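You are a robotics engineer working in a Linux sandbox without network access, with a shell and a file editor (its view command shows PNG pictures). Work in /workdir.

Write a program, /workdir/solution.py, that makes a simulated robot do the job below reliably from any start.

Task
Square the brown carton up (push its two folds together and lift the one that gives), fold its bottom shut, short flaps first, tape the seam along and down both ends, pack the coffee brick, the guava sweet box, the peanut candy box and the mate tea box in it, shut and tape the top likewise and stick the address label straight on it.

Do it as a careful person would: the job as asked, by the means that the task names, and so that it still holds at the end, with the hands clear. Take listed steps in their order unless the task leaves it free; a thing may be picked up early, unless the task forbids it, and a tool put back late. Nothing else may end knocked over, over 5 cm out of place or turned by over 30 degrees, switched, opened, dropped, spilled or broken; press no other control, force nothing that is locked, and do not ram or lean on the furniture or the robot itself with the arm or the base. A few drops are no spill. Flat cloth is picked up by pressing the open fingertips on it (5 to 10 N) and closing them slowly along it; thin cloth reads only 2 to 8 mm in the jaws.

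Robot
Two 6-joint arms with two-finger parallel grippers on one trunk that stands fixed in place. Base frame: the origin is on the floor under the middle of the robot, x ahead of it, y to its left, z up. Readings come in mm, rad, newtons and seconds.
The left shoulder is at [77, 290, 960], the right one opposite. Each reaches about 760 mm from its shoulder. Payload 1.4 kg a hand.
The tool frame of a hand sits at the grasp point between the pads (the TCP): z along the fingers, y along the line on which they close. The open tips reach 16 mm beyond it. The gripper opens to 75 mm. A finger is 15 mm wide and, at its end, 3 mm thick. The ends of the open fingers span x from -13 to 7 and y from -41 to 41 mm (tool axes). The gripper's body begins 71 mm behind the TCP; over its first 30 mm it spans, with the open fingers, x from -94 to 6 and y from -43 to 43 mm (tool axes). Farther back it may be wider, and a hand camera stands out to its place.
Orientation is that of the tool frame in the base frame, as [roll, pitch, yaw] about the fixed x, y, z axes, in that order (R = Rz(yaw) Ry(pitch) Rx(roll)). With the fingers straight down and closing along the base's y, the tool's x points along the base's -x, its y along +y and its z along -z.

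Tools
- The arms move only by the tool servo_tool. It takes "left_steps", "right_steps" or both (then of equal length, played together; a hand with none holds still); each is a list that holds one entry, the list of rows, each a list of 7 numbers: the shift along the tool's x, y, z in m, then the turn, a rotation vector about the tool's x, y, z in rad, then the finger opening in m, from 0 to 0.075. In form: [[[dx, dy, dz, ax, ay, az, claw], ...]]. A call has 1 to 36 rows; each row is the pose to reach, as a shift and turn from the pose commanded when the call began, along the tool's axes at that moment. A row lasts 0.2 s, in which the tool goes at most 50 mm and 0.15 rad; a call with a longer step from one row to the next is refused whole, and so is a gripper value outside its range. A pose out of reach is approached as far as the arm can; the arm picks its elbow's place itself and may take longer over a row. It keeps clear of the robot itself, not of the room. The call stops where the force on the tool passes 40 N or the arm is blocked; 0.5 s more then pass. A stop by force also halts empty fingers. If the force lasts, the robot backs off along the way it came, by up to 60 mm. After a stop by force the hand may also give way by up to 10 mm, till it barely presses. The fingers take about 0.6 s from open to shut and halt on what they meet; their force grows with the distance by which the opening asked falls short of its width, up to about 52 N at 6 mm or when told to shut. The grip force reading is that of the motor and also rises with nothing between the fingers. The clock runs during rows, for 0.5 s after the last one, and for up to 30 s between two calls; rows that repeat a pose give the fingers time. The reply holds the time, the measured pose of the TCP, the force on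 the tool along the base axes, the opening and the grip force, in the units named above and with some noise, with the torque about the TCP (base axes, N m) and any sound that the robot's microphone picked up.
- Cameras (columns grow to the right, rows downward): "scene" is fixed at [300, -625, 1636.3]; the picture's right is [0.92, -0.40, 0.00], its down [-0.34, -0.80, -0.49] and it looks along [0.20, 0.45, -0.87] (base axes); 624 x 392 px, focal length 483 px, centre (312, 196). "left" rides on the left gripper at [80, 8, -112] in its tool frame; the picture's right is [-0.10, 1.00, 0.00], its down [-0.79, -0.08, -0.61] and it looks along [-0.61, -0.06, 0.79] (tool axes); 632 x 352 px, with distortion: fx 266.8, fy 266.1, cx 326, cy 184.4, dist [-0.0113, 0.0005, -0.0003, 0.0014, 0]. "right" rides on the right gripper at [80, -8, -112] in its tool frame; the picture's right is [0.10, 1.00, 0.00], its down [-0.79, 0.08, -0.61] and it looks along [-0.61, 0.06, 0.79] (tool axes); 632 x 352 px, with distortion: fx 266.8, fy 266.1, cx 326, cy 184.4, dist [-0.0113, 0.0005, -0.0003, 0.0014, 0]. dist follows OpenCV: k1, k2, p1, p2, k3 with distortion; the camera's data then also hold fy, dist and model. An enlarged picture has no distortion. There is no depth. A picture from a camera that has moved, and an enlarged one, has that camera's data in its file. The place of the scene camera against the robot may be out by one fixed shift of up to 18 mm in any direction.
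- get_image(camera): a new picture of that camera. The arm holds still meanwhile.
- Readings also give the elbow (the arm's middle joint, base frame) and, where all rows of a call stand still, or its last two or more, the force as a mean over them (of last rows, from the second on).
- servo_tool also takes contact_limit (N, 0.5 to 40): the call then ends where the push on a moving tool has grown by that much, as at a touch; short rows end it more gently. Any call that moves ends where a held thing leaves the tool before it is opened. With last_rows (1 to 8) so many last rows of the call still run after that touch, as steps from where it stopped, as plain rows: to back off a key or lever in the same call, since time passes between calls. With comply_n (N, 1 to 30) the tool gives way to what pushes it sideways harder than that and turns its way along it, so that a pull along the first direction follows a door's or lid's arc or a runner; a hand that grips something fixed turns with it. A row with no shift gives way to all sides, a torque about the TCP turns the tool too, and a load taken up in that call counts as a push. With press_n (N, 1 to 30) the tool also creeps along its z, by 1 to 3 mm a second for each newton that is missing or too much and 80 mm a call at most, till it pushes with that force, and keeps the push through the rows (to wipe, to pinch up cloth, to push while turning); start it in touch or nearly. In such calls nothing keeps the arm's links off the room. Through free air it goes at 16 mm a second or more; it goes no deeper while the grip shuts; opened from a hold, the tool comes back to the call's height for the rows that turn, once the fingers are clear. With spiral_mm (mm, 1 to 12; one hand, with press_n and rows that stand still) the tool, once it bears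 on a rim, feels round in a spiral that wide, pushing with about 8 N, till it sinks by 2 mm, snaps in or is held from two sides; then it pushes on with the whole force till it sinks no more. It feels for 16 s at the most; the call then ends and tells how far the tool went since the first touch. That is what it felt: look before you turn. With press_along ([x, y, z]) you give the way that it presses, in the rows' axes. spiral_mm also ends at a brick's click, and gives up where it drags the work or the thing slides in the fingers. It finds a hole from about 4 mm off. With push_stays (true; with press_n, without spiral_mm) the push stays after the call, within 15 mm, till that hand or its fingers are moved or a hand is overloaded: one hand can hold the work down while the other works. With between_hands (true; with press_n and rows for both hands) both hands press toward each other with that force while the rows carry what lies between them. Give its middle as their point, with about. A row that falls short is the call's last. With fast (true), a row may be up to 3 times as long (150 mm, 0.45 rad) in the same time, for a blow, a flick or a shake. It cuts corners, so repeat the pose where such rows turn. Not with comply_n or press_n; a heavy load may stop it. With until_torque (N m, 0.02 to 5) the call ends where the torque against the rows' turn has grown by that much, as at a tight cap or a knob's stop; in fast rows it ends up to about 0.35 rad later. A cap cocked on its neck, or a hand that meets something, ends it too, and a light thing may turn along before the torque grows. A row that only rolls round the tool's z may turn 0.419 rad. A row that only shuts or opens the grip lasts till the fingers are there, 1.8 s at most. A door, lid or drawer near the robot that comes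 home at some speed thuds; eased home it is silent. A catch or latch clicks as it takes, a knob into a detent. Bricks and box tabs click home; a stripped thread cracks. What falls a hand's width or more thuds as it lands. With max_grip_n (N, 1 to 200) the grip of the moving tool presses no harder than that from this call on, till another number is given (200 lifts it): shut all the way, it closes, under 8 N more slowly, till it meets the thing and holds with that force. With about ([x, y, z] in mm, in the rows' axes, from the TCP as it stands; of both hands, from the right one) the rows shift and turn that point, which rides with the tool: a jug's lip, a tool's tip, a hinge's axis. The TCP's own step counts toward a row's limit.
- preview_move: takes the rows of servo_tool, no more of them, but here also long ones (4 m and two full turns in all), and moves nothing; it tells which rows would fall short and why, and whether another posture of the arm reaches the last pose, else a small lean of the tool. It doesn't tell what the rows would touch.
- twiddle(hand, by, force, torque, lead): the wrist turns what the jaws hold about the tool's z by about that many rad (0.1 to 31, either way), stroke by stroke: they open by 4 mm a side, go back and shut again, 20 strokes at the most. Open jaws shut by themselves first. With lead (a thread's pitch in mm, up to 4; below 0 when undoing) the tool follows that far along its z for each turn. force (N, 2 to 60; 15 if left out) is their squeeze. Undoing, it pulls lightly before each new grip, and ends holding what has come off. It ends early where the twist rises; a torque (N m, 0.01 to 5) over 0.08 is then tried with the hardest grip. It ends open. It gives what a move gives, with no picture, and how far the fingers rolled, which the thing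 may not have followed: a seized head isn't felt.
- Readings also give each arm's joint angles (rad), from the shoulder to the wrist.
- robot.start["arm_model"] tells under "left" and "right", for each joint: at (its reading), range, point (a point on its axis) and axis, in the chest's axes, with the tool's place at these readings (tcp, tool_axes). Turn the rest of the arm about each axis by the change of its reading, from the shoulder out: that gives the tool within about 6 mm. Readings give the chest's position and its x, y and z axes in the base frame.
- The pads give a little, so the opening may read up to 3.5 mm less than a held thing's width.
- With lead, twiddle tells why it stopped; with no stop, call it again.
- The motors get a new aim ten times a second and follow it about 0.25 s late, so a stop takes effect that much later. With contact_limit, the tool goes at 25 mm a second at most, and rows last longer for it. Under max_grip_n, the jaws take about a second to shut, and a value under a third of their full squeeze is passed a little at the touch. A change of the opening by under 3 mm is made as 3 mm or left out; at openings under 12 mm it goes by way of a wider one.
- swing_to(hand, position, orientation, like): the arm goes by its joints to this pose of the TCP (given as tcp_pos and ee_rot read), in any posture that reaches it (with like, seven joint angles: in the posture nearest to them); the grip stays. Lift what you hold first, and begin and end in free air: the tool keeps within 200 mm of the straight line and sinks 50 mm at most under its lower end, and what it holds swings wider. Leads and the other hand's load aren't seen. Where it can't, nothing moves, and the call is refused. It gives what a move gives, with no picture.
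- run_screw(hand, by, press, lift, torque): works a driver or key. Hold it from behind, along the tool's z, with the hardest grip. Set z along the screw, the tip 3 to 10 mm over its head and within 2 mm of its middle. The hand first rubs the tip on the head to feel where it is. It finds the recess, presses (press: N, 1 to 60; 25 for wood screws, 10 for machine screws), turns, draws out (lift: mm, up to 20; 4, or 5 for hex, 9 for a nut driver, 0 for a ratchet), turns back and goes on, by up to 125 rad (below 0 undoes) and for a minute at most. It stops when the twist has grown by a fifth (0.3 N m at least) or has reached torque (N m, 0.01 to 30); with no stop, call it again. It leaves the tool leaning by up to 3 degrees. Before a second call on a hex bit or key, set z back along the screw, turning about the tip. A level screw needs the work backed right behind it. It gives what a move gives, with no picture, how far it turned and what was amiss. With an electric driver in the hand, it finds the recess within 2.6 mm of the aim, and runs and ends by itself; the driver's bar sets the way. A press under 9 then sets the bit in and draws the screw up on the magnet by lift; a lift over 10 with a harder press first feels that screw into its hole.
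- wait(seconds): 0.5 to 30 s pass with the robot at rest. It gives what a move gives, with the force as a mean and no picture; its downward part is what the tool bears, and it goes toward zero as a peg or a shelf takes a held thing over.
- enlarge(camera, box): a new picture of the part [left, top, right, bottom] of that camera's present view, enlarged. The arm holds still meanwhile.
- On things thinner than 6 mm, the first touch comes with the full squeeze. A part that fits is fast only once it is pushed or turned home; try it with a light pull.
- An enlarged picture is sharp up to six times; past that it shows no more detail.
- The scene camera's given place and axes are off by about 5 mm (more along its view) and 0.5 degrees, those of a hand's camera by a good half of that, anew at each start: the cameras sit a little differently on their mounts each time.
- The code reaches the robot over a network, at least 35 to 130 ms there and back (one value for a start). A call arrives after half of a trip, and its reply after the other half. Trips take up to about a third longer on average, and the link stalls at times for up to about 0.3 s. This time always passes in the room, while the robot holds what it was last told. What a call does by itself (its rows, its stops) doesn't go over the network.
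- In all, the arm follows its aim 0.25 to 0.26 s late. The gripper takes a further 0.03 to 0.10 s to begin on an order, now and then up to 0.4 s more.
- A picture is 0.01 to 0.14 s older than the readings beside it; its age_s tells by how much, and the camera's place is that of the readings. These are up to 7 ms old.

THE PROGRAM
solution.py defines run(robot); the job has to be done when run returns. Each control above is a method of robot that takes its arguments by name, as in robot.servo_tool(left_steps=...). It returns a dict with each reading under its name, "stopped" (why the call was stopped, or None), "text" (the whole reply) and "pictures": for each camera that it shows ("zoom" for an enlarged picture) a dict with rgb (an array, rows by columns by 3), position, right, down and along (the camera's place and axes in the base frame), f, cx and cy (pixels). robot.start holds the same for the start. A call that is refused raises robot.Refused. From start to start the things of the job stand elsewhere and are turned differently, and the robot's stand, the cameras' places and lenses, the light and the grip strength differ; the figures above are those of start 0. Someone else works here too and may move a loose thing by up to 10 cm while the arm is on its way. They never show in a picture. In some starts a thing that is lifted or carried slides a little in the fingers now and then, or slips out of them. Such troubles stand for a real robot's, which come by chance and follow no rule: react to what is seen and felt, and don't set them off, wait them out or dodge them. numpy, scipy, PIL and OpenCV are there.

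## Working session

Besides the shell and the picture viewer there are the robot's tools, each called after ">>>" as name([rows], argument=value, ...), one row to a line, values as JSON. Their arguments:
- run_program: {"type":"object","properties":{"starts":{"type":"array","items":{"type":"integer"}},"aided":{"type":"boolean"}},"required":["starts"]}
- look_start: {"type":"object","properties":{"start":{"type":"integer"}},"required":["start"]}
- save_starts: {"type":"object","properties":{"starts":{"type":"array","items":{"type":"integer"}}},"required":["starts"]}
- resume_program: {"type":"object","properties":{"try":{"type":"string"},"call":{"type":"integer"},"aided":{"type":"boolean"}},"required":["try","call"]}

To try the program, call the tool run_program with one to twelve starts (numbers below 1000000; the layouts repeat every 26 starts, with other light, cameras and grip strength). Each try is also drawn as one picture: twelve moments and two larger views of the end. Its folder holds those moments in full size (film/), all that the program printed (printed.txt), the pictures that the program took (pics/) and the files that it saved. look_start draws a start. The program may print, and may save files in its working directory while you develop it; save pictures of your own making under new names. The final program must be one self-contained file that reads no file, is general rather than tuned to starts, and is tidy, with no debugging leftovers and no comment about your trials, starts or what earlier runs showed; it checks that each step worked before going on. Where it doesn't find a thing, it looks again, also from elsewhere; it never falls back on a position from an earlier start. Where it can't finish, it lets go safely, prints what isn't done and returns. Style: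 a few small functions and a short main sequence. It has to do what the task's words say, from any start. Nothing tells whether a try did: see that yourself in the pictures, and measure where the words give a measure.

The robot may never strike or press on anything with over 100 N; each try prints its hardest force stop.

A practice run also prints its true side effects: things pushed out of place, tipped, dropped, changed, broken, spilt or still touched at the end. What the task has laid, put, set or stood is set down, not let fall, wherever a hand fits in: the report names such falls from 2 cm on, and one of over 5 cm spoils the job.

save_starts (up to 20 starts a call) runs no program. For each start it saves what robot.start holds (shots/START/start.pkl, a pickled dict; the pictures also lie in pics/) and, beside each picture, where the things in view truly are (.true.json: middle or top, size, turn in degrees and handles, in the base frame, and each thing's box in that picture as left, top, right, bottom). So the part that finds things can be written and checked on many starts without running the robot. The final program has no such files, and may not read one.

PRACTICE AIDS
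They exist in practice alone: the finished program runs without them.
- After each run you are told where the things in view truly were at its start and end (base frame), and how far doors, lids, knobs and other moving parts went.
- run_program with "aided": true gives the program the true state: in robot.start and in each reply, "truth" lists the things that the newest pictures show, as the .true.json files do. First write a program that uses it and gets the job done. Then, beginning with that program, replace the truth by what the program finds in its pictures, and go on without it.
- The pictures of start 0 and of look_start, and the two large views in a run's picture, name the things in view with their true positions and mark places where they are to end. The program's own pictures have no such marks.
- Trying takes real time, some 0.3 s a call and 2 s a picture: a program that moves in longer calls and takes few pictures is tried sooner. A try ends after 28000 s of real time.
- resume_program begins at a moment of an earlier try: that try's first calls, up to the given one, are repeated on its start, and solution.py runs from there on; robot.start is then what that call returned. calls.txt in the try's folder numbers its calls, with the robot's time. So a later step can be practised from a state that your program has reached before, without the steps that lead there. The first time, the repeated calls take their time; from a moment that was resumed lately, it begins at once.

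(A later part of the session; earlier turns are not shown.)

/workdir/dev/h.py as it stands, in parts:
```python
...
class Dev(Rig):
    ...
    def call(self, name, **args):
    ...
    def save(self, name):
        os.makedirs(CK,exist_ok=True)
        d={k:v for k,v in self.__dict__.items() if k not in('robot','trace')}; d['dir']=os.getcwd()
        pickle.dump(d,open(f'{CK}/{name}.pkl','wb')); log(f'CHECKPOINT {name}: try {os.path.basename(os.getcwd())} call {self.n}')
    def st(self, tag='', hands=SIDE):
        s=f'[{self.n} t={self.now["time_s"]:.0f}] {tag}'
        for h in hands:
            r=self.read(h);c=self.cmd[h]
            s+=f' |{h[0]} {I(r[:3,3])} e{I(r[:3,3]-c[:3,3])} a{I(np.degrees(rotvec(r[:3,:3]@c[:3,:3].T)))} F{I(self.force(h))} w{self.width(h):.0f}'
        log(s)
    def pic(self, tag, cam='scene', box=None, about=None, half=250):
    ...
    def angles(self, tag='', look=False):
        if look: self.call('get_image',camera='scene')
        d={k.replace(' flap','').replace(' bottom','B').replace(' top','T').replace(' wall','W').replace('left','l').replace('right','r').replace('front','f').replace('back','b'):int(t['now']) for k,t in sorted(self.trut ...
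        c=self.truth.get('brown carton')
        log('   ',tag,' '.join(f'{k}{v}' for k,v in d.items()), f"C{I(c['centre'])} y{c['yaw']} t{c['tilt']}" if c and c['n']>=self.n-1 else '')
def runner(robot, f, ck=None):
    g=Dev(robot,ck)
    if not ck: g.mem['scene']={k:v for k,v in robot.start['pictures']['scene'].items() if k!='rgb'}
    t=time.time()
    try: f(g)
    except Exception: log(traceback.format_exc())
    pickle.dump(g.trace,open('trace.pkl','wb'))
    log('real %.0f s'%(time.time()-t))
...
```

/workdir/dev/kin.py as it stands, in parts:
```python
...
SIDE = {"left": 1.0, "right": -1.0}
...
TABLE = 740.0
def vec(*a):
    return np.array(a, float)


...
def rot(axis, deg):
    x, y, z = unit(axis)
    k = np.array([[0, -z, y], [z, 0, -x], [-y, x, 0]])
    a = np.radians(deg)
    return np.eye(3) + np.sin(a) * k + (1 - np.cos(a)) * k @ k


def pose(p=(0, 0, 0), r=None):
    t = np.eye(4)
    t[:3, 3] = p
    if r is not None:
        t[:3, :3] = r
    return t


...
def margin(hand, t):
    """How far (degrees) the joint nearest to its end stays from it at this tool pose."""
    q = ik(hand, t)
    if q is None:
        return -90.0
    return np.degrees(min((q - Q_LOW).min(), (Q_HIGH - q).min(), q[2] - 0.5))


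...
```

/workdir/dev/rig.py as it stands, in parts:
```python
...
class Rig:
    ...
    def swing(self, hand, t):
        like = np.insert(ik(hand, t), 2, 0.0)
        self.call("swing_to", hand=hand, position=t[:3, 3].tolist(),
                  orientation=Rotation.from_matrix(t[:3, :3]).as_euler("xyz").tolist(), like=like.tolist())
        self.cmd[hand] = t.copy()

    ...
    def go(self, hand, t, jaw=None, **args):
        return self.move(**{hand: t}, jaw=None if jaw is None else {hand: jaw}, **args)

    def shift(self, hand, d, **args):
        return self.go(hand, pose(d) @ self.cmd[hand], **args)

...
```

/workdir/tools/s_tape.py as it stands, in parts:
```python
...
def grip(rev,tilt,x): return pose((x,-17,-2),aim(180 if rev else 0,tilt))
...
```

```bash
cd /workdir && cat dev/kin.py dev/rig.py dev/h.py
```

```text
import numpy as np
from scipy.spatial.transform import Rotation

PI = np.pi
SIDE = {"left": 1.0, "right": -1.0}
Q_LOW = np.array([-2.583, -1.535, 0.035, -1.535, 0.035, -2.059])
Q_HIGH = np.array([3.019, 2.059, 3.054, 1.535, 3.106, 2.059])
X, Y, Z = np.eye(3)
TABLE = 740.0


def vec(*a):
    return np.array(a, float)


def unit(v):
    return np.asarray(v, float) / np.linalg.norm(v)


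def rot(axis, deg):
    x, y, z = unit(axis)
    k = np.array([[0, -z, y], [z, 0, -x], [-y, x, 0]])
    a = np.radians(deg)
    return np.eye(3) + np.sin(a) * k + (1 - np.cos(a)) * k @ k


def pose(p=(0, 0, 0), r=None):
    t = np.eye(4)
    t[:3, 3] = p
    if r is not None:
        t[:3, :3] = r
    return t


def inv(t):
    return pose(-t[:3, :3].T @ t[:3, 3], t[:3, :3].T)


def at(t, p):
    return np.asarray(p, float) @ t[:3, :3].T + t[:3, 3]


def rotvec(r):
    return Rotation.from_matrix(r).as_rotvec()


def from_rotvec(v):
    return Rotation.from_rotvec(v).as_matrix()


def axes(z, x):
    """The turn whose z axis is z and whose x axis lies nearest to x."""
    z = unit(z)
    y = unit(np.cross(z, x))
    return np.column_stack([np.cross(y, z), y, z])


def blend(a, b, s):
    turn = from_rotvec(s * rotvec(a[:3, :3].T @ b[:3, :3]))
    return pose(a[:3, 3] + s * (b[:3, 3] - a[:3, 3]), a[:3, :3] @ turn)


def links(hand, q):
    """Frames of the six joints and of the tool."""
    s = SIDE[hand]
    d = np.degrees(q)
    steps = [pose((60, 300 * s, 960), rot(Z, -s * d[0])), pose((20, 0, 0), rot(Y, d[1])),
             pose((0, 0, 264), rot(Y, d[2] - 90)), pose((245, 0, 60), rot(Y, d[3] - 90)),
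             pose((0, 0, -74), rot(X, s * (d[4] - 90))), pose((0, 0, 0), rot(Z, s * d[5])),
             pose((-44, 0, -166.3), np.diag([-1.0, 1, -1]))]
    out = [steps[0]]
    for step in steps[1:]:
        out.append(out[-1] @ step)
    return out


def fk(hand, q):
    return links(hand, q)[-1]


def ik(hand, t):
    """Joint angles for a tool pose, elbow up; None if it is too far."""
    s = SIDE[hand]
    w = at(t, (-44, 0, -166.3)) - vec(60, 300 * s, 960)
    yaw = np.arctan2(w[1], w[0])
    r = rot(Z, -np.degrees(yaw)) @ t[:3, :3] @ np.diag([-1.0, 1, -1])
    pitch = np.arctan2(r[0, 2], r[2, 2])
    side = -np.arcsin(np.clip(r[1, 2], -1, 1))
    roll = np.arctan2(r[1, 0], r[1, 1])
    u, v = np.hypot(w[0], w[1]) - 20 + 74 * np.sin(pitch), w[2] + 74 * np.cos(pitch)
    fore = np.hypot(245, 60)
    c = (u * u + v * v - 264 ** 2 - fore ** 2) / (2 * 264 * fore)
    if abs(c) > 1:
        return None
    bend = np.arccos(c)
    q2 = np.arctan2(u, v) - np.arctan2(fore * np.sin(bend), 264 + fore * np.cos(bend))
    q3 = bend + np.arctan2(60, 245)
    return vec(-s * yaw, q2, q3, pitch - q2 - q3 + PI, s * side + PI / 2, s * roll)


def margin(hand, t):
    """How far (degrees) the joint nearest to its end stays from it at this tool pose."""
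    q = ik(hand, t)
    if q is None:
        return -90.0
    return np.degrees(min((q - Q_LOW).min(), (Q_HIGH - q).min(), q[2] - 0.5))


DOWN = np.diag([-1.0, 1, -1])


def aim(heading, tilt=0.0, roll=0.0):
    """Fingers down, then leant by tilt so that they point toward heading, and rolled about themselves."""
    return rot(Z, heading) @ rot(Y, -tilt) @ DOWN @ rot(Z, roll)


def tip_at(p, r, tip=(0, 0, 16)):
    return pose(np.asarray(p, float) - r @ tip, r)


def leant(hand, points, r, least=0.0, room=5.0):
    """r, leant away from the shoulder as little as it takes for the fingertips to reach all points."""
    points = np.reshape(points, (-1, 3))
    out = points.mean(0) - vec(60, 300 * SIDE[hand], 0)
    turns = [rot(np.cross(out, Z), a) @ r for a in np.arange(least, 70, 2.5)]
    free = [min(margin(hand, tip_at(p, t)) for p in points) for t in turns]
    return turns[int(np.argmax(np.minimum(free, room)))]


def hand_points(hand, jaw):
    """Points on the outline of a gripper, in its tool frame."""
    out = []
    for z, back, thick in ((16, -5, 3.5), (0, -16, 6), (-20, -35, 11), (-40, -52, 16), (-58, -80, 21)):
        for s in (-1, 1):
            out += [(6, s * jaw / 2, z), (6, s * (jaw / 2 + thick), z), (back, s * (jaw / 2 + 4), z),
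                    (back / 2, s * (jaw / 2 + thick * 0.8), z)]
    out += [(x, y, z) for x in (-94, -69, -44, -19, 6) for y in (-43, -21, 0, 21, 43) for z in (-68, -101)]
    out += [(-44 + 36 * np.cos(a), 36 * np.sin(a), z) for a in np.arange(8) * PI / 4 for z in (-130, -165, -200)]
    out += [(x, 8 * SIDE[hand] + y, z) for x in (30, 60, 92) for y in (-14, 14) for z in (-102, -128)]
    return np.array(out, float)


def box_gap(frame, half, points):
    """The least distance of points from a box; below 0 if one lies inside."""
    d = np.abs(at(inv(frame), points)) - half
    return (np.linalg.norm(np.maximum(d, 0), axis=-1) + np.minimum(d.max(-1), 0)).min()


def jacobian(hand, q, point):
    """Shift (mm) of a point that rides with the tool, and its turn, for each joint."""
    s, frames = SIDE[hand], links(hand, q)
    ways = [-s * Z, Y, Y, Y, s * X, s * Z]
    spin = np.array([f[:3, :3] @ w for f, w in zip(frames, ways)])
    return np.vstack([np.cross(spin, [point - f[:3, 3] for f in frames[:6]]).T, spin.T])


STIFFNESS = vec(330, 300, 300, 15.5, 14, 9.5)


def loaded(hand, t, force, point=(0, 0, 16)):
    """The pose to command so that the tool, standing at t, pushes with this force at a point of it."""
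    q = ik(hand, t)
    return fk(hand, q + jacobian(hand, q, at(t, point))[:3].T @ force / 1000 / STIFFNESS)
from kin import *
import re


class Rig:
    """The two arms: keeps the commanded poses and turns waypoints into rows."""

    def __init__(self, robot):
        self.robot = robot
        self.now = robot.start
        self.cmd = {h: self.read(h) for h in SIDE}
        self.jaw = {h: 75.0 for h in SIDE}

    def call(self, name, **args):
        reply = getattr(self.robot, name)(**args)
        if "time_s" in reply:
            self.now = reply
        return reply

    def read(self, hand):
        return pose(self.now[hand + "_tcp_pos"], Rotation.from_euler("xyz", self.now[hand + "_ee_rot"]).as_matrix())

    def joints(self, hand):
        return np.delete(np.array(self.now[hand + "_joint angles"], float), 2)

    def force(self, hand):
        return np.array(self.now.get(hand + "_mean force", self.now[hand + "_wrist_force"]), float)

    def width(self, hand):
        return self.now[hand + "_grip_width"]

    def swing(self, hand, t):
        like = np.insert(ik(hand, t), 2, 0.0)
        self.call("swing_to", hand=hand, position=t[:3, 3].tolist(),
                  orientation=Rotation.from_matrix(t[:3, :3]).as_euler("xyz").tolist(), like=like.tolist())
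        self.cmd[hand] = t.copy()

    def play(self, rows, **options):
        """rows: for each hand that moves, a list of (pose, opening). Tells whether a touch ended it."""
        for first in range(0, len(next(iter(rows.values()))), 36):
            part = {h: r[first:first + 36] for h, r in rows.items()}
            steps = {}
            for h, r in part.items():
                rel = [(inv(self.cmd[h]) @ t, w) for t, w in r]
                steps[h + "_steps"] = [[[*(t[:3, 3] / 1000), *rotvec(t[:3, :3]), w / 1000] for t, w in rel]]
            reply = self.call("servo_tool", **steps, **options)
            if reply["stopped"]:
                found = re.search(r"row (\d+)", reply["stopped"])
                for h, r in part.items():
                    self.after_stop(h, r, int(found.group(1)) if found else len(r))
                    if "now the measured one" in reply["stopped"]:
                        self.cmd[h] = self.read(h)
                return True
            for h, r in part.items():
                self.cmd[h], self.jaw[h] = r[-1]
        return False

    def after_stop(self, hand, rows, row):
        track = [self.cmd[hand]] + [t for t, _ in rows[:row]]
        a, b = track[-2:]
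        way = b[:3, 3] - a[:3, 3]
        s = (self.read(hand)[:3, 3] - a[:3, 3]) @ way / max(way @ way, 1e-6)
        t = blend(a, b, np.clip(s, 0, 1))
        t[:3, 3] = a[:3, 3] + s * way
        self.cmd[hand], self.jaw[hand] = t, rows[row - 1][1]

    def move(self, speed=150.0, spin=40.0, jaw=None, hold=0, **args):
        """Straight moves through waypoints (left=..., right=...), both hands in step."""
        ways = {h: np.reshape(args.pop(h), (-1, 4, 4)) for h in SIDE if args.get(h) is not None}
        jaws = {h: (jaw or {}).get(h, self.jaw[h]) for h in ways}
        rows, last = {h: [] for h in ways}, dict(self.cmd)
        for k in range(max(len(w) for w in ways.values())):
            goal = {h: w[min(k, len(w) - 1)] for h, w in ways.items()}
            need = max(max(np.linalg.norm(goal[h][:3, 3] - last[h][:3, 3]) / speed,
                           np.degrees(np.linalg.norm(rotvec(last[h][:3, :3].T @ goal[h][:3, :3]))) / spin) for h in ways)
            n = max(1, int(np.ceil(need / 0.2 - 1e-6)))
            for h in ways:
                rows[h] += [(blend(last[h], goal[h], (i + 1) / n), jaws[h]) for i in range(n)]
            last.update(goal)
        for h in ways:
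            rows[h] += [rows[h][-1]] * hold
        return self.play(rows, **args)

    def go(self, hand, t, jaw=None, **args):
        return self.move(**{hand: t}, jaw=None if jaw is None else {hand: jaw}, **args)

    def shift(self, hand, d, **args):
        return self.go(hand, pose(d) @ self.cmd[hand], **args)

    def grip(self, hand, jaw, **args):
        return self.go(hand, self.cmd[hand], jaw=jaw, hold=1, **args)
"""Development harness: log, checkpoints, truth, pictures."""
import os, pickle, sys, time, traceback, json
from PIL import Image
from rig import *
np.set_printoptions(precision=1, suppress=True, linewidth=170)
CK='/workdir/ck'; DRY=[]
def log(*a):
    with open('log.txt','a') as f: print(*a,file=f)
def I(v): return '('+','.join('%d'%round(x) for x in np.ravel(v))+')'
class Dev(Rig):
    def __init__(self, robot, ck=None):
        if 'left_tcp_pos' not in robot.start:
            d=pickle.load(open(f'{CK}/{ck}.pkl','rb')); robot.start.update({k:v for k,v in d['now'].items() if k not in('pictures','truth')})
        super().__init__(robot)
        self.n=0; self.truth={}; self.mem={}; self.k=0; self.trace=[]
        if ck:
            d=pickle.load(open(f'{CK}/{ck}.pkl','rb')); d.pop('dir'); d.pop('trace',0); self.__dict__.update(d); self.k=0
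        self.take(robot.start)
    def take(self, r):
        for t in r.get('truth',[]) or []: self.truth[t['name'].replace('brown carton ','')]=dict(t,n=self.n)
    def call(self, name, **args):
        if name=='servo_tool':
            for h in SIDE:
                if h+'_steps' in args:
                    m=[margin(h,self.cmd[h]@pose(np.array(r[:3])*1000,from_rotvec(r[3:6]))) for r in args[h+'_steps'][0]]
                    if min(m)<0.5: log('!! reach',h,np.round(m))
                    self.near(h,[(self.cmd[h]@pose(np.array(r[:3])*1000,from_rotvec(r[3:6])),r[6]*1000) for r in args[h+'_steps'][0]])
        if name=='swing_to': self.near(args['hand'],[(pose(args['position'],Rotation.from_euler('xyz',args['orientation']).as_matrix()),self.jaw[args['hand']])])
        self.n+=1
        self.trace.append(dict(n=self.n,cmd=dict(self.cmd),now={k:v for k,v in self.now.items() if k not in('pictures','truth','arm_model','text')}))
        r=super().call(name,**args); self.take(r)
        if r['stopped']:
            log('  #',self.n,'STOP',r['stopped'][:110])
            if 'passed its limit' in r['stopped'] and not self.mem.get('tough'): self.st('hard stop'); self.pic('stop'); raise SystemError('hard stop')
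        for line in r['text'].split('\n'):
            if name in('servo_tool','swing_to','wait') and not re.match(r"(stops so far|time_s|left_|right_|chest|(left|right) joints allow|stopped)",line): log('  #',self.n,line[:200])
        return r
    def near(self,h,rows):
        P=np.vstack([at(T,hand_points(h,w)) for T,w in rows]); B={}
        for k,t in self.truth.items():
            if 'size' in t and 'centre' in t and k not in ('brown carton','red tape gun') and k not in self.mem.get('skip',()): B[k]=(pose(t['centre'],rot(Z,t['yaw'])),np.array(t['size'])/2)
        if 'address label' in B and 'label feeder' not in B and B['address label'][0][2,3]<816: B['feeder']=(B['address label'][0]@pose((0,33,-38)),vec(60,59,37))
        t=self.truth.get('red tape gun')
        if t and 'red tape gun' not in self.mem.get('skip',()): B['roll']=(pose(t['centre'],rot(Z,t['yaw']))@pose((45,0,0)),vec(54,56,29))
        s=[f'{k} {box_gap(*b,P):.0f}' for k,b in B.items() if box_gap(*b,P)<(6 if DRY else -4)]
        Q=np.vstack([at(T,hand_points(h,w)[16:]) for T,w in rows])
        if Q[:,2].min()<TABLE+4: s.append(f'table {Q[:,2].min()-TABLE:.0f}')
        if s: log('!! near',self.n+1,h,*s)
    def save(self, name):
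        os.makedirs(CK,exist_ok=True)
        d={k:v for k,v in self.__dict__.items() if k not in('robot','trace')}; d['dir']=os.getcwd()
        pickle.dump(d,open(f'{CK}/{name}.pkl','wb')); log(f'CHECKPOINT {name}: try {os.path.basename(os.getcwd())} call {self.n}')
    def st(self, tag='', hands=SIDE):
        s=f'[{self.n} t={self.now["time_s"]:.0f}] {tag}'
        for h in hands:
            r=self.read(h);c=self.cmd[h]
            s+=f' |{h[0]} {I(r[:3,3])} e{I(r[:3,3]-c[:3,3])} a{I(np.degrees(rotvec(r[:3,:3]@c[:3,:3].T)))} F{I(self.force(h))} w{self.width(h):.0f}'
        log(s)
    def pic(self, tag, cam='scene', box=None, about=None, half=250):
        if about is not None:
            p=self.mem.get('scene') or self.robot.start['pictures']['scene']
            q=np.array([p['right'],p['down'],p['along']])@(np.array(about)-p['position'])
            u=q[:2]/q[2]*p['f']+[p['cx'],p['cy']]; r=half/q[2]*p['f']
            box=[int(max(0,u[0]-r*1.3)),int(max(0,u[1]-r)),int(min(624,u[0]+r*1.3)),int(min(392,u[1]+r))]
        r=self.call('enlarge',camera=cam,box=box) if box else self.call('get_image',camera=cam)
        p=list(r['pictures'].values())[0]
        self.k+=1; Image.fromarray(p['rgb']).save(f'v{self.k:02d}_{tag}.png'); pickle.dump(dict(p,cam=cam,now={k:v for k,v in self.now.items() if k not in('pictures','truth','arm_model')},cmd=dict(self.cmd),truth=r.get('truth'),known=dict(self.truth)),open(f'v{self.k:02d}_{tag}.pkl','wb'))
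        return p
    def angles(self, tag='', look=False):
        if look: self.call('get_image',camera='scene')
        d={k.replace(' flap','').replace(' bottom','B').replace(' top','T').replace(' wall','W').replace('left','l').replace('right','r').replace('front','f').replace('back','b'):int(t['now']) for k,t in sorted(self.truth.items()) if 'now' in t and t['n']>=self.n-1}
        c=self.truth.get('brown carton')
        log('   ',tag,' '.join(f'{k}{v}' for k,v in d.items()), f"C{I(c['centre'])} y{c['yaw']} t{c['tilt']}" if c and c['n']>=self.n-1 else '')
def runner(robot, f, ck=None):
    g=Dev(robot,ck)
    if not ck: g.mem['scene']={k:v for k,v in robot.start['pictures']['scene'].items() if k!='rgb'}
    t=time.time()
    try: f(g)
    except Exception: log(traceback.format_exc())
    pickle.dump(g.trace,open('trace.pkl','wb'))
    log('real %.0f s'%(time.time()-t))
def cframe(g):
    g.call('get_image',camera='scene'); c=g.truth['brown carton']; return pose((*c['centre'][:2],TABLE),rot(Z,c['yaw']))
def tipz(g,h): return at(g.read(h),(0,0,16))[2]
def settle(g,h,T,n=2,speed=30):
    """go so that the reading equals T"""
    g.go(h,T,speed=speed)
    for i in range(n):
        e=T[:3,3]-g.read(h)[:3,3]
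        if np.abs(e).max()<0.5: break
        g.shift(h,e,speed=speed)
```

```bash
cd /workdir && cat dev/exp_square.py; echo ------; cat solution.py; echo ------; cat dev/plan.py dev/flap.py; cat tools/last.sh tools/dry.py; ls start0 start0/pics; cat start0/pics/000_scene.json
```

```text
import sys; sys.path.insert(0,'/workdir/dev')
from h import *
def main(g):
    C=g.mem['C']; ex=C[:3,0]; g.mem['skip']=['label feeder']; yaw=-94
    Rr=aim(yaw+180,37,90); J=9; Rl=aim(yaw,30,-90); low=vec(0,-np.sign(Rr[2,1])*J/2,16); up=vec(0,np.sign(Rr[2,1])*(J/2+3.5),16)
    g.move(left=tip_at(at(C,(-112,0,15)),Rl),right=tip_at(at(C,(272,0,25)),Rr,low),jaw=dict(right=J))
    g.move(left=tip_at(at(C,(-112,0,-1)),Rl),right=tip_at(at(C,(266,0,-1)),Rr,low),speed=30)
    g.move(left=tip_at(at(C,(-92,0,-1)),Rl),right=tip_at(at(C,(250,0,-1)),Rr,low),speed=30); g.st()
    R0=g.read('right'); Lr=g.read('left')
    g.move(left=loaded('left',Lr,ex*10-Z*4),right=loaded('right',pose(Z*3)@R0,-ex*10,up),speed=30); g.st()
    p0=at(g.read('right'),up); p0[2]=TABLE+9; B=p0-ex*150-Z*5; log(at(inv(C),p0))
    def force(a): return min(24,200/a+4)
    def way(a): return ex*np.cos(np.radians(a))+Z*np.sin(np.radians(a))
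    def R(a): return aim(yaw+180,np.interp(a,(15,60),(37,25)),90)
    for a in (6,10,15,25,40,55,70,80,90):
        d=unit(ex*200+150*way(a))
        g.move(left=loaded('left',Lr,ex*force(a)-Z*4),right=loaded('right',tip_at(B+150*way(a),R(a),up),-d*force(a)-Z*np.interp(a,(40,70),(0,3)),up),speed=50)
        if a>20: g.st(a); g.angles(look=True)
    g.pic('r','right',box=[226,80,426,220]); g.save('sq2')
    g.go('left',[pose(-ex*12+Z*60)@Lr,pose(-ex*40+Z*110)@Lr]); g.go('left',tip_at((380,150,920),DOWN)); g.angles(look=True)
    for top in (100,110,120,130):
        g.go('right',loaded('right',tip_at(B+150*way(top),R(90),up),-way(top)*7-ex*2,up),speed=50); g.st(top,['right']); g.angles(look=True)
    g.pic('l','left'); g.pic('r','right',box=[226,80,426,220])
    g.go('right',[loaded('right',tip_at(B+150*way(a),R(90),up),-way(a)*4,up) for a in range(top,85,-10)],speed=50); g.angles(look=True)
    g.shift('right',Z*30+ex*20,speed=50); g.angles('free',look=True); g.call('wait',seconds=10); g.angles('free',look=True)
    g.pic('s',about=at(C,(0,0,70))); g.save('sq3')
def run(robot): runner(robot,main,'sq0')
------
import sys; sys.path.insert(0,'/workdir/dev')
from turn import *
def main(g):
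    c=g.truth['brown carton']; K=pose((*c['centre'][:2],818),rot(Z,c['yaw']))@pose((6,-33,0)); g.mem['skip']=[]
    way=dict(left=(55,40,-1),right=(50,40,1))
    def both(Ts,f=0,gap=-0.5): return {h:[loaded(h,T@pose(-X*SIDE[h]*gap)@palm(h,way[h]),T[:3,0]*SIDE[h]*f) for T in Ts] for h in SIDE}
    for h in SIDE: g.swing(h,both([pose(Z*90)@K],0,45)[h][0])
    g.move(**both([K],0,25),jaw=dict(left=0,right=0)); g.move(**both([K],3),speed=25); g.st('squeeze'); g.angles(look=True)
    g.move(**both([pose(Z*50)@K],3),speed=80); g.st('lift'); g.angles(look=True)
    E=pose((440,-170,899),rot(Z,-85))
    g.move(**both([pose(Z*115)@K,pose(Z*35)@E],3),speed=80); g.st('lift'); g.angles(look=True)
    g.move(**both([pose(-Z*4)@E],3),speed=40); g.st('down'); g.angles(look=True)
    g.move(**both([E],0,35),speed=40); g.angles('free',look=True); g.save('up0')
def run(robot): runner(robot,main,'sq3')
------
from kin import *
def dense(hand, jaw):
    """Denser outline of a gripper (without the last 14 mm of the fingers)."""
    out = []
    zs, backs, thicks = (-58, -40, -20, 0, 16), (-80, -52, -35, -16, -5), (21, 16, 11, 6, 3.5)
    for z in np.arange(-58, 3, 10):
        b, t = np.interp(z, zs, backs), np.interp(z, zs, thicks)
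        for s in (-1, 1):
            out += [(x, s * (jaw / 2 + np.interp(x, (b, 6), (4, t))), z) for x in np.linspace(b, 6, 2 + int(-b / 14))]
    out += [(x, y, z) for x in np.linspace(-94, 6, 9) for y in np.linspace(-43, 43, 8) for z in (-68, -84, -101) if z == -68 or x in (-94, 6) or abs(y) == 43]
    out += [(-44 + 36 * np.cos(a), 36 * np.sin(a), z) for a in np.arange(12) * PI / 6 for z in range(-200, -110, 14)]
    out += [(x, 8 * SIDE[hand] + y, z) for x in range(12, 93, 10) for y in (-14, 14) for z in (-102, -115, -128)]
    return np.array(out, float)
def slab(p, a, b, n, la, lb, t=3.5):
    """box from point p: +-la/2 along a, lb along b, t along n"""
    return pose(p + b * lb / 2 + n * t / 2, np.column_stack([a, b, np.cross(a, b)])), vec(la / 2, lb / 2, t / 2)
def flap_box(W, ang, width):
    p, n = W; a = np.radians(ang)
    return slab(p, np.cross(n, Z), Z * np.cos(a) + n * np.sin(a), Z * np.sin(a) - n * np.cos(a), width, 76)
def carton(W, **ang):
    out = []
    for k in ('front', 'back', 'left', 'right'):
        w = 200 if k in ('front', 'back') else 146
        out += [flap_box(W[k], ang.get(k, 0), w), slab(W[k][0], np.cross(W[k][1], Z), -Z, -W[k][1], w, W[k][0][2] - TABLE)]
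    return out
def gap(P, T, boxes):
    Q = at(T, P); return min(box_gap(*b, Q) for b in boxes)
TURNS = [(h, t, r) for t in range(10, 81, 10) for h in range(-180, 180, 15) for r in range(-180, 180, 30)]
def pick(hand, steps, jaw=0, n=1, tip=(0, 0, 16), turns=TURNS, cap=12):
    """steps: (tip point, boxes). Best fixed turn."""
    P = dense(hand, jaw); out = []
    for w in turns:
        R = aim(*w); m = 99
        for p, _ in steps:
            m = min(m, margin(hand, tip_at(p, R, tip)))
            if m < 2: break
        if m >= 2:
            c = min(gap(P, tip_at(p, R, tip), B) for p, B in steps)
            out.append((round(min(m / 2, c, cap) + m / 100, 2), w, round(m), round(c)))
    out.sort(reverse=True)
    return out[:n]
from h import *
def walls(g):
    """hinge middle (top of standing carton) and inward direction for each wall"""
    c=g.truth['brown carton']; u=rot(Z,c['yaw'])@X; w=np.cross(Z,u); a=np.radians(g.truth['right wall']['now']); s=u*np.cos(a)+w*np.sin(a)
    f=vec(*c['centre'])+Z*50.5+w*1.75; n=np.cross(s,Z)
    return dict(front=(f,w),back=(f+150*s,-w),left=(f-100*u+75*s-Z*3.5,n),right=(f+100*u+75*s-Z*3.5,-n),mid=(f+75*s,u))
def arc(W,a,r,out=3.5):
    p,n=W; a=np.radians(a); return p+r*(Z*np.cos(a)+n*np.sin(a))+out*(Z*np.sin(a)-n*np.cos(a))
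def heading(n): return np.degrees(np.arctan2(n[1],n[0]))
#!/bin/bash
# show log of last run and make a montage of its v*.png ; usage: last.sh cols scale [n-th last]
cd /workdir; python3 -c "from PIL import Image; Image.new(\"RGB\",(8,8)).save(\"view/m.png\")"; d=$(ls -d runs/* | sort -V | tail -${3:-1} | head -1); echo $d; cat $d/log.txt 2>/dev/null | cut -c1-330
f=$(ls $d/v*.png 2>/dev/null); [ -n "$f" ] && python3 tools/mont.py view/m.png ${1:-3} ${2:-1.0} $f
exit 0
"""Dry run of solution.py on a robot that does just what it is told."""
import sys,os,pickle,json,importlib.util,numpy as np
sys.path.insert(0,'/workdir/dev')
from kin import *
class Refused(Exception): pass
class Mock:
    Refused=Refused
    def __init__(s,n,ck=None):
        s.start=pickle.load(open(f'/workdir/shots/{n%26}/start.pkl','rb'))
        T={}
        for c in ('scene','left','right'):
            for t in json.load(open(f'/workdir/shots/{n%26}/pics/000_{c}.true.json'))['things']: T[t['name']]=t
        s.start['truth']=list(T.values()); s.t=0
        s.cmd={h:pose(s.start[h+'_tcp_pos'],Rotation.from_euler('xyz',s.start[h+'_ee_rot']).as_matrix()) for h in SIDE}
        s.w={h:75 for h in SIDE}
        if ck:
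            d=pickle.load(open(f'/workdir/ck/{ck}.pkl','rb')); s.cmd=dict(d['cmd']); s.w=dict(d['jaw']); s.start.pop('truth'); s.start=dict(s.reply(),pictures=s.start['pictures'])
    def reply(s):
        r=dict(stopped=None,text='',time_s=s.t,pictures={})
        for h in SIDE:
            q=ik(h,s.cmd[h]); q=np.zeros(6) if q is None else q
            r.update({h+'_tcp_pos':s.cmd[h][:3,3],h+'_ee_rot':Rotation.from_matrix(s.cmd[h][:3,:3]).as_euler('xyz'),h+'_wrist_force':[0,0,0],h+'_moment':[0,0,0],h+'_grip_width':s.w[h],h+'_grip_force':0,h+'_joint angles':np.insert(q,2,0)})
        return r
    def servo_tool(s,**a):
        for h in SIDE:
            if h+'_steps' in a:
                rows=np.array(a[h+'_steps'][0]); assert len(rows)<=36
                P=[np.eye(4)]+[pose(r[:3]*1000,from_rotvec(r[3:6])) for r in rows]
                for p,q in zip(P,P[1:]):
                    d=inv(p)@q; assert np.linalg.norm(d[:3,3])<=50 and np.linalg.norm(rotvec(d[:3,:3]))<=.15,'step'
                assert 0<=rows[:,6].min() and rows[:,6].max()<=.075
                s.cmd[h]=s.cmd[h]@P[-1]; s.w[h]=rows[-1][6]*1000
        s.t+=len(rows)*.2+.6
        return s.reply()
    def swing_to(s,hand,position,orientation,like=None):
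        s.cmd[hand]=pose(position,Rotation.from_euler('xyz',orientation).as_matrix()); s.t+=2
        if margin(hand,s.cmd[hand])<0.5: print('!! swing margin',hand,position)
        return s.reply()
    def wait(s,seconds): s.t+=seconds; return s.reply()
    def get_image(s,camera): return dict(stopped=None,text='',pictures={camera:s.start['pictures'][camera]})
    def enlarge(s,camera,box): return dict(stopped=None,text='',pictures={'zoom':s.start['pictures'][camera]})
if __name__=='__main__':
    os.makedirs('/tmp/dry',exist_ok=True); os.chdir('/tmp/dry'); open('log.txt','w').close()
    import h; h.Dev.save=lambda s,n:None; h.DRY.append(1)
    sp=importlib.util.spec_from_file_location('sol','/workdir/solution.py'); m=importlib.util.module_from_spec(sp); sp.loader.exec_module(m)
    r=Mock(int(sys.argv[1]),sys.argv[2] if len(sys.argv)>2 else None); m.run(r)
    L=open('log.txt').read().split('\n'); tb=[i for i,l in enumerate(L) if 'Traceback' in l]
    print('\n'.join([l[:200] for l in L if l.startswith(('!!','>>'))]+(L[tb[0]:] if tb else []))); print('dry ok, sim time %.0f'%r.t)
start0:
pics

start0/pics:
000_left.json
000_left.png
000_right.json
000_right.png
000_scene.json
000_scene.png
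{"position": [300.0, -625.0, 1636.3], "right": [0.9186, -0.3953, 0.0], "down": [-0.3435, -0.7983, -0.4947], "along": [0.1956, 0.4544, -0.869], "f": 483.4, "cx": 312.0, "cy": 196.0, "age_s": 0.017}
```

View /workdir/start0/pics/000_scene.png

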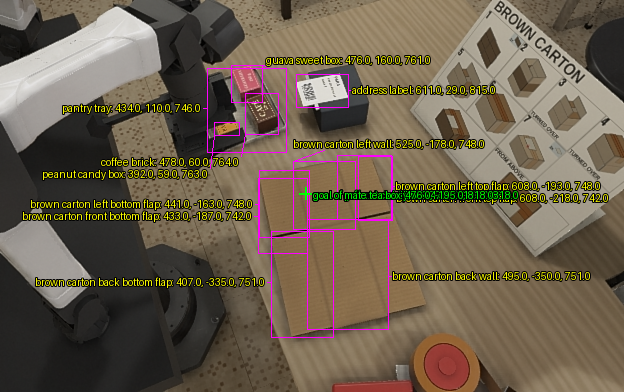

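```bash
cd /workdir && ls view | head -50; ls runs/002_start1 runs/003_start4 runs/005_start13 runs/006_start4 runs/007_start4; cat runs/040_start17/log.txt; cat shots/0/pics/000_scene.true.json | head -150
```

```text
m.png
m2.png
n.png
runs/002_start1:
pics

runs/003_start4:
c1.png
c2.png
c3.png
c4.png
calls.txt
card.png
carton.png
film
film.png
lab.png
pics
printed.txt
solution.py

runs/005_start13:
calls.txt
e1.png
e2.png
film
film.png
grip.png
gun.png
gun2.png
gun3.png
pics
printed.txt
solution.py

runs/006_start4:
calls.txt
film
film.png
pics
printed.txt
solution.py

runs/007_start4:
calls.txt
film
film.png
gun.pkl
log.txt
pics
printed.txt
solution.py
v01_s.png
v02_g.png
v03_gz.png
v04_g.png
v05_gz.png
v06_g.png
v07_gz.png
[66 t=79] squeeze |l (429,-35,828) e(0,5,-3) a(1,0,1) F(-2,3,2) w0 |r (408,-263,826) e(0,-2,-2) a(0,0,0) F(0,-3,-2) w0
     bB0 bT0 bW95 fB0 lB0 lT0 lW84 rB0 rT0 rW84 C(459,-145,742) y-95.0 t0
[68 t=81] lift |l (432,-37,879) e(4,4,-3) a(1,-1,1) F(0,2,-1) w0 |r (410,-263,875) e(2,-3,-3) a(-1,-1,0) F(-1,-3,-2) w0
     bB0 bT0 bW94 fB0 lB0 lT0 lW85 rB0 rT0 rW85 C(460,-144,742) y-95.0 t0
[70 t=83] lift |l (420,-62,947) e(-3,1,-1) a(0,0,-1) F(-1,2,0) w0 |r (444,-283,942) e(2,-1,-2) a(-1,0,0) F(-2,1,0) w0
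     bB0 bT0 bW94 fB0 lB0 lT0 lW85 rB0 rT0 rW85 C(460,-144,742) y-95.0 t0
[72 t=85] down |l (422,-64,913) e(-1,-1,4) a(0,0,0) F(-1,0,2) w0 |r (440,-283,905) e(-1,0,0) a(0,1,0) F(0,1,2) w0
     bB0 bT0 bW96 fB0 lB0 lT0 lW83 rB0 rT0 rW83 C(460,-144,742) y-95.0 t0
    free bB0 bT0 bW94 fB0 lB0 lT0 lW85 rB0 rT0 rW85 C(460,-144,742) y-95.0 t0
CHECKPOINT up0: try 040_start17 call 75
real 17 s
{"time_s": 0.0, "things": [{"name": "brown carton", "centre": [520.0, -203.0, 742.0], "size": [200.0, 101.0, 4.0], "yaw": -100.0, "tilt": 0, "foot_top_z": [740.0, 743.0]}, {"name": "coffee brick", "centre": [478.0, 60.0, 764.0], "size": [75.0, 48.0, 40.0], "yaw": 93.0, "tilt": 0, "foot_top_z": [744.0, 784.0], "box": [245, 93, 278, 134]}, {"name": "brown carton inside", "top": [476.0, -195.0, 818.0], "size": [188.0, 138.0], "yaw": -100.0}, {"name": "guava sweet box", "centre": [476.0, 160.0, 761.0], "size": [75.0, 50.0, 34.0], "yaw": 88.0, "tilt": 0, "foot_top_z": [744.0, 778.0], "box": [231, 65, 262, 102]}, {"name": "peanut candy box", "centre": [392.0, 59.0, 763.0], "size": [72.0, 46.0, 38.0], "yaw": 90.0, "tilt": 0, "foot_top_z": [744.0, 782.0], "box": [214, 122, 239, 135]}, {"name": "mate tea box", "centre": [390.0, 159.0, 764.0], "size": [70.0, 50.0, 40.0], "yaw": 94.0, "tilt": 0, "foot_top_z": [744.0, 784.0]}, {"name": "address label", "centre": [611.0, 29.0, 815.0], "size": [70.0, 100.0, 0.0], "yaw": -99.0, "tilt": 0, "foot_top_z": [814.0, 816.0], "box": [296, 74, 348, 107]}, {"name": "pantry tray", "centre": [434.0, 110.0, 746.0], "size": [200.0, 170.0, 12.0], "yaw": 91.0, "tilt": 0, "foot_top_z": [740.0, 752.0], "box": [207, 68, 286, 152]}, {"name": "brown carton left bottom flap", "centre": [441.0, -163.0, 748.0], "handles": [[408.0, -182.0, 749.0]], "moves": "turns", "axis": [-0.17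, -0.98, 0.03], "pivot": [479.0, -170.0, 748.0], "now": 0.0, "shut_open": [90.0, 0.0], "box": [259, 170, 309, 237]}, {"name": "brown carton front bottom flap", "centre": [433.0, -187.0, 742.0], "handles": [[409.0, -150.0, 742.0]], "moves": "turns", "axis": [0.17, 0.98, 0.0], "pivot": [471.0, -194.0, 742.0], "now": 0.0, "shut_open": [90.0, 0.0], "box": [258, 178, 307, 253]}, {"name": "brown carton back bottom flap", "centre": [407.0, -335.0, 751.0], "handles": [[372.0, -362.0, 751.0]], "moves": "turns", "axis": [-0.17, -0.98, 0.0], "pivot": [445.0, -342.0, 751.0], "now": 0.0, "shut_open": [90.0, 0.0], "box": [271, 231, 333, 337]}, {"name": "brown carton left wall", "centre": [525.0, -178.0, 748.0], "moves": "turns", "axis": [-0.98, 0.17, 0.0], "pivot": [512.0, -252.0, 749.0], "now": 2.0, "shut_open": [90.0, 0.0], "box": [293, 161, 355, 229]}, {"name": "brown carton right bottom flap", "centre": [407.0, -360.0, 744.0], "handles": [[381.0, -332.0, 744.0]], "moves": "turns", "axis": [0.17, 0.98, -0.03], "pivot": [444.0, -367.0, 744.0], "now": -0.0, "shut_open": [90.0, 0.0]}, {"name": "brown carton back wall", "centre": [495.0, -350.0, 751.0], "moves": "turns", "axis": [-0.98, 0.17, 0.0], "pivot": [477.0, -449.0, 749.0], "now": 178.0, "shut_open": [90.0, 0.0], "box": [307, 219, 388, 329]}, {"name": "brown carton left top flap", "centre": [608.0, -193.0, 748.0], "handles": [[638.0, -198.0, 748.0]], "moves": "turns", "axis": [0.17, 0.98, -0.03], "pivot": [571.0, -186.0, 748.0], "now": 0.0, "shut_open": [90.0, 0.0], "box": [337, 155, 391, 219]}, {"name": "brown carton front top flap", "centre": [608.0, -218.0, 742.0], "handles": [[637.0, -223.0, 742.0]], "moves": "turns", "axis": [-0.17, -0.98, 0.0], "pivot": [570.0, -211.0, 742.0], "now": 0.0, "shut_open": [90.0, 0.0], "box": [358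, 156, 392, 220]}]}
```

View /workdir/runs/003_start4/card.png

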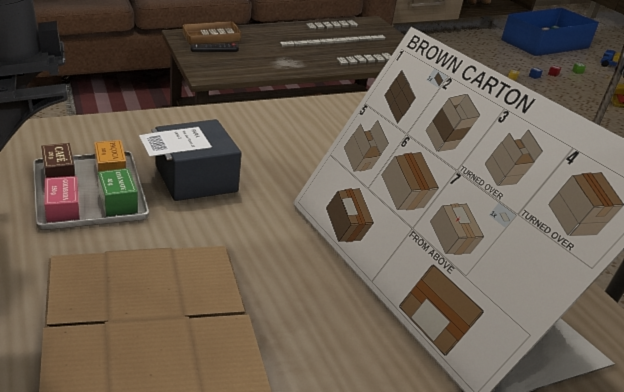

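View /workdir/runs/040_start17/film.png

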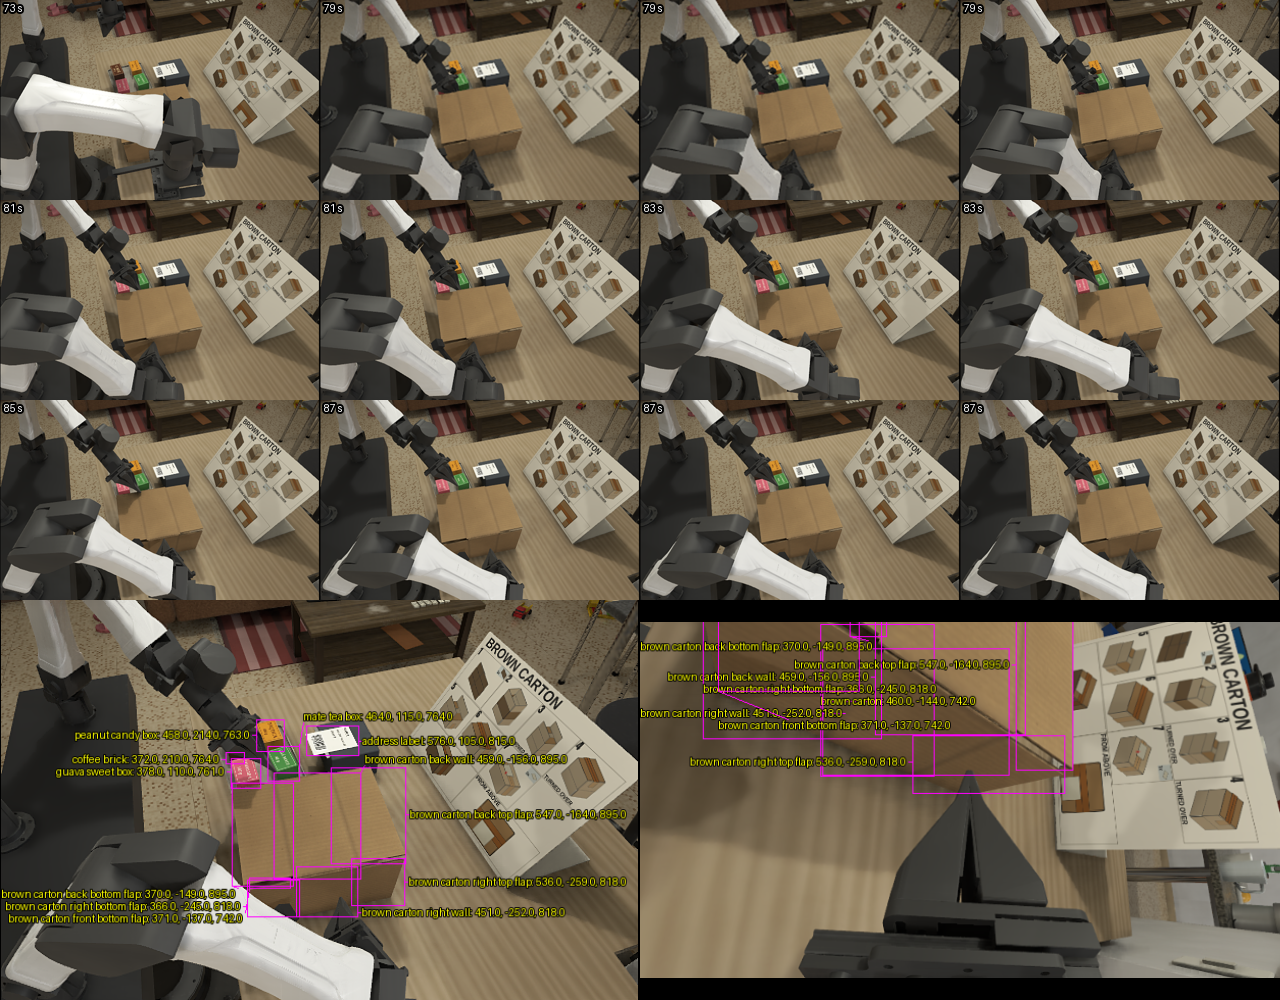

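View /workdir/runs/005_start13/gun.png

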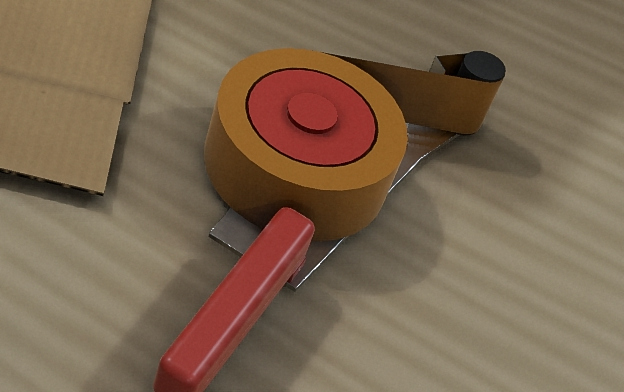

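```bash
cd /workdir
cat > tools/s_pinch.py <<'E'
import sys; sys.path.insert(0,'/workdir/dev')
from plan import *
def grasp(x0,dl,sg,d=12,side=None):
    if side is None:
        z=vec(np.sin(np.radians(dl)),np.cos(np.radians(dl)),0); y=Z*sg
        return pose((x0,-126.5+d,76.75),np.column_stack([np.cross(y,z),y,z]))
    z=vec(0,np.cos(np.radians(dl)),-np.sin(np.radians(dl))); y=X*sg
    return pose((side*101.75,-123+d,x0),np.column_stack([np.cross(y,z),y,z]))
def lying(x,y,yaw): return pose((x,y,818.5),rot(Z,yaw))
def standing(x,y,yaw): return pose((x,y,866.5),rot(Z,yaw)@rot(X,-90))
if __name__=='__main__':
  for hand in SIDE:
    for sg in (1,-1):
      for dl in (-60,-45,-30,-15,0,15,30,45,60):
        s=f'{hand} sg{sg} dl{dl}: start '
        for (x,y,yaw) in ((460,-146,-95),(400,-200,-65),(400,-200,-110),(520,-200,-90),(450,-300,20)):
            s+='%4d'%max(margin(hand,lying(x,y,yaw)@grasp(x0,dl,sg)) for x0 in (-50,0,50))
        s+=' | end '
        for yaw in range(-180,180,30): s+='%4d'%margin(hand,standing(400,-200,yaw)@grasp(0,dl,sg))
        print(s)
E
python3 tools/s_pinch.py
```

```text
left sg1 dl-60: start  -90 -90 -90 -90 -90 | end  -90 -90 -90 -90 -90 -90 -90 -90   5 -40 -59 -37
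left sg1 dl-45: start  -90 -90 -90 -90 -90 | end  -90 -90 -90 -90 -90 -90 -90 -90   8 -34 -59 -30
left sg1 dl-30: start  -90 -90  -1 -90 -90 | end  -90 -90 -90 -90 -90 -90 -90 -90   8 -30 -58 -90
left sg1 dl-15: start    4 -90  13   3 -90 | end  -90 -90 -90 -90 -90 -90 -90 -90 -90 -30 -90 -90
left sg1 dl0: start   17 -90  23  17 -90 | end  -90 -90 -90 -90 -90 -90 -90 -90 -90 -90 -90 -90
left sg1 dl15: start   23 -90  17  27 -90 | end  -90 -90 -90 -90 -90 -90 -90 -90 -90 -90 -90 -90
left sg1 dl30: start   15   9  10  27 -90 | end  -90 -90 -90 -90 -90 -90 -90 -90 -90 -90 -90 -90
left sg1 dl45: start    9  24   5  27 -90 | end  -90 -90 -90 -90   2  28  15 -90 -90 -90 -90 -90
left sg1 dl60: start    6  27   4  23 -90 | end  -90 -90 -90 -90  43  56  37 -90 -90 -90 -90 -90
left sg-1 dl-60: start  -90 -90 -90 -90 -90 | end  -90 -90 -90 -90 -90 -90 -90 -90  26  55  49  15
left sg-1 dl-45: start  -90 -90 -61 -90 -90 | end  -90 -90 -90 -90 -90 -90 -90 -90  -5  28  16 -90
left sg-1 dl-30: start  -52 -90   0 -90 -90 | end  -90 -90 -90 -90 -90 -90 -90 -90 -90 -90 -90 -90
left sg-1 dl-15: start    5 -90   9   4 -90 | end  -90 -90 -90 -90 -90 -90 -90 -90 -90 -90 -90 -90
left sg-1 dl0: start   15 -90  10  19 -90 | end  -90 -90 -90 -90 -90 -90 -90 -90 -90 -90 -90 -90
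left sg-1 dl15: start   10 -90   6  27 -90 | end  -90 -90 -90 -90 -90 -90 -90 -90 -90 -90 -90 -90
left sg-1 dl30: start    6  13   4  23 -90 | end  -90 -90 -90 -90 -49 -41  -2 -90 -90 -90 -90 -90
left sg-1 dl45: start    6  27   5  22 -90 | end  -90 -90 -90 -22 -51 -43  -4 -90 -90 -90 -90 -90
left sg-1 dl60: start    8  23   9  24 -90 | end  -90 -90 -90 -30 -54 -48 -11 -90 -90 -90 -90 -90
right sg1 dl-60: start  -26 -12 -58  -6 -90 | end  -58 -37  -1  10 -90 -90 -90 -90 -48 -19  13 -13
right sg1 dl-45: start  -36  -4 -70 -16 -90 | end  -57 -31   2  12 -90 -90 -90 -90 -33  -9  17  -9
right sg1 dl-30: start  -42 -11 -65 -27 -90 | end  -56 -30   2  10 -21 -90 -90 -90 -18  -1  17 -10
right sg1 dl-15: start  -40 -35 -48 -36 -90 | end  -56 -31   0   6 -10 -90 -90 -14  -4   5  16 -14
right sg1 dl0: start  -31 -55 -32 -35 -90 | end  -57 -33  -5   1  -3  -3   0   6  10  11  12 -20
right sg1 dl15: start  -20 -85   5 -28 -90 | end  -58 -37 -11  -6   1  12  20  25  23  16   6 -26
right sg1 dl30: start   -4-144  -3 -19 -90 | end  -59 -42 -37 -18   4  25  39  44  37  19  -1 -33
right sg1 dl45: start  -12 -85 -11 -17 -90 | end  -59 -90 -90 -90   5  38  59  49  49  19 -13 -41
right sg1 dl60: start  -20   4 -18 -17   6 | end  -90 -90 -90 -90   1  33  45  33  36  14 -28 -48
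right sg-1 dl-60: start  -42   3 -65 -27 -90 | end   32  43  34   6 -90 -90 -90 -90 -49 -31   9  37
right sg-1 dl-45: start  -40   4 -49 -36 -90 | end   48  59  41   8 -90 -90 -90 -61 -42 -17  15  50
right sg-1 dl-30: start  -31   2 -33 -35 -90 | end   44  40  27   6 -16 -36 -40 -61 -36  -4  17  36
right sg-1 dl-15: start  -21 -84 -20 -28 -90 | end   25  21  13   2  -6 -10 -35 -60 -29   5  15  23
right sg-1 dl0: start  -11-144 -10 -19 -90 | end    6   1  -3  -3   0  -3 -31 -60 -23  12  12  10
right sg-1 dl15: start   -2 -86 -10 -10 -90 | end  -13 -90 -90 -11   5   1 -28 -60 -18  17   6  -3
right sg-1 dl30: start  -20 -54 -18  -1 -47 | end  -90 -90 -90 -90   8   4 -27 -60 -15  19   0 -17
right sg-1 dl45: start  -28 -35 -24   0 -35 | end  -90 -90 -90 -90   8   5 -28 -60 -14  20  -7 -31
right sg-1 dl60: start  -36  -6 -30 -34   5 | end  -90 -90 -90 -90   5   2 -35 -60 -19  18 -16 -44
```

```bash
cd /workdir && cat > solution.py <<'E'
import sys; sys.path.insert(0,'/workdir/dev'); sys.path.insert(0,'/workdir/tools')
from h import *
from s_pinch import grasp
def tube(x,y,yaw,a,up=0):
    r=np.radians(a); return pose((x,y,TABLE+up+126.5*np.sin(r)+78.5*np.cos(r)),rot(Z,yaw)@rot(X,-a))
def main(g):
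    c=g.truth['brown carton']; g.mem['skip']=[]
    K=tube(*c['centre'][:2],c['yaw'],0)@pose((12,0,0)); G=grasp(-15,48,1,d=16)
    g.swing('left',K@pose((0,-40,40))@G@pose((0,0,-40))); g.go('left',K@pose((0,-45,2))@G,jaw=30); g.go('left',K@pose((0,0,2))@G,speed=60); g.st('at',['left']); g.pic('l','left')
    g.grip('left',0); g.st('shut',['left']); g.angles(look=True)
    g.shift('left',Z*60,speed=50); g.st('lift',['left']); g.angles(look=True); g.call('wait',seconds=3); g.angles(look=True)
    x0,y0=K[:2,3]
    for a in (20,40,60,75,90):
        s=a/90; g.go('left',tube(x0+s*(450-x0),y0+s*(-190-y0),c['yaw']+s*(-45-c['yaw']),a,12)@G,speed=100,spin=30); g.st(a,['left']); g.angles(look=True)
    g.shift('left',-Z*12,speed=40); g.angles(look=True); g.pic('s',about=(450,-190,850)); g.save('pin0')
    g.grip('left',25); g.shift('left',Z*45,speed=50); g.angles('free',look=True); g.save('up0')
def run(robot): runner(robot,main,'sq3')
E
python3 tools/dry.py 17 sq3
```

```text
!! swing margin left [286.26156423935333, -97.94905622031052, 935.25]
!! reach left [-2. -3.]
!! reach left [-2. -1.  0.  1.]
dry ok, sim time 20
```

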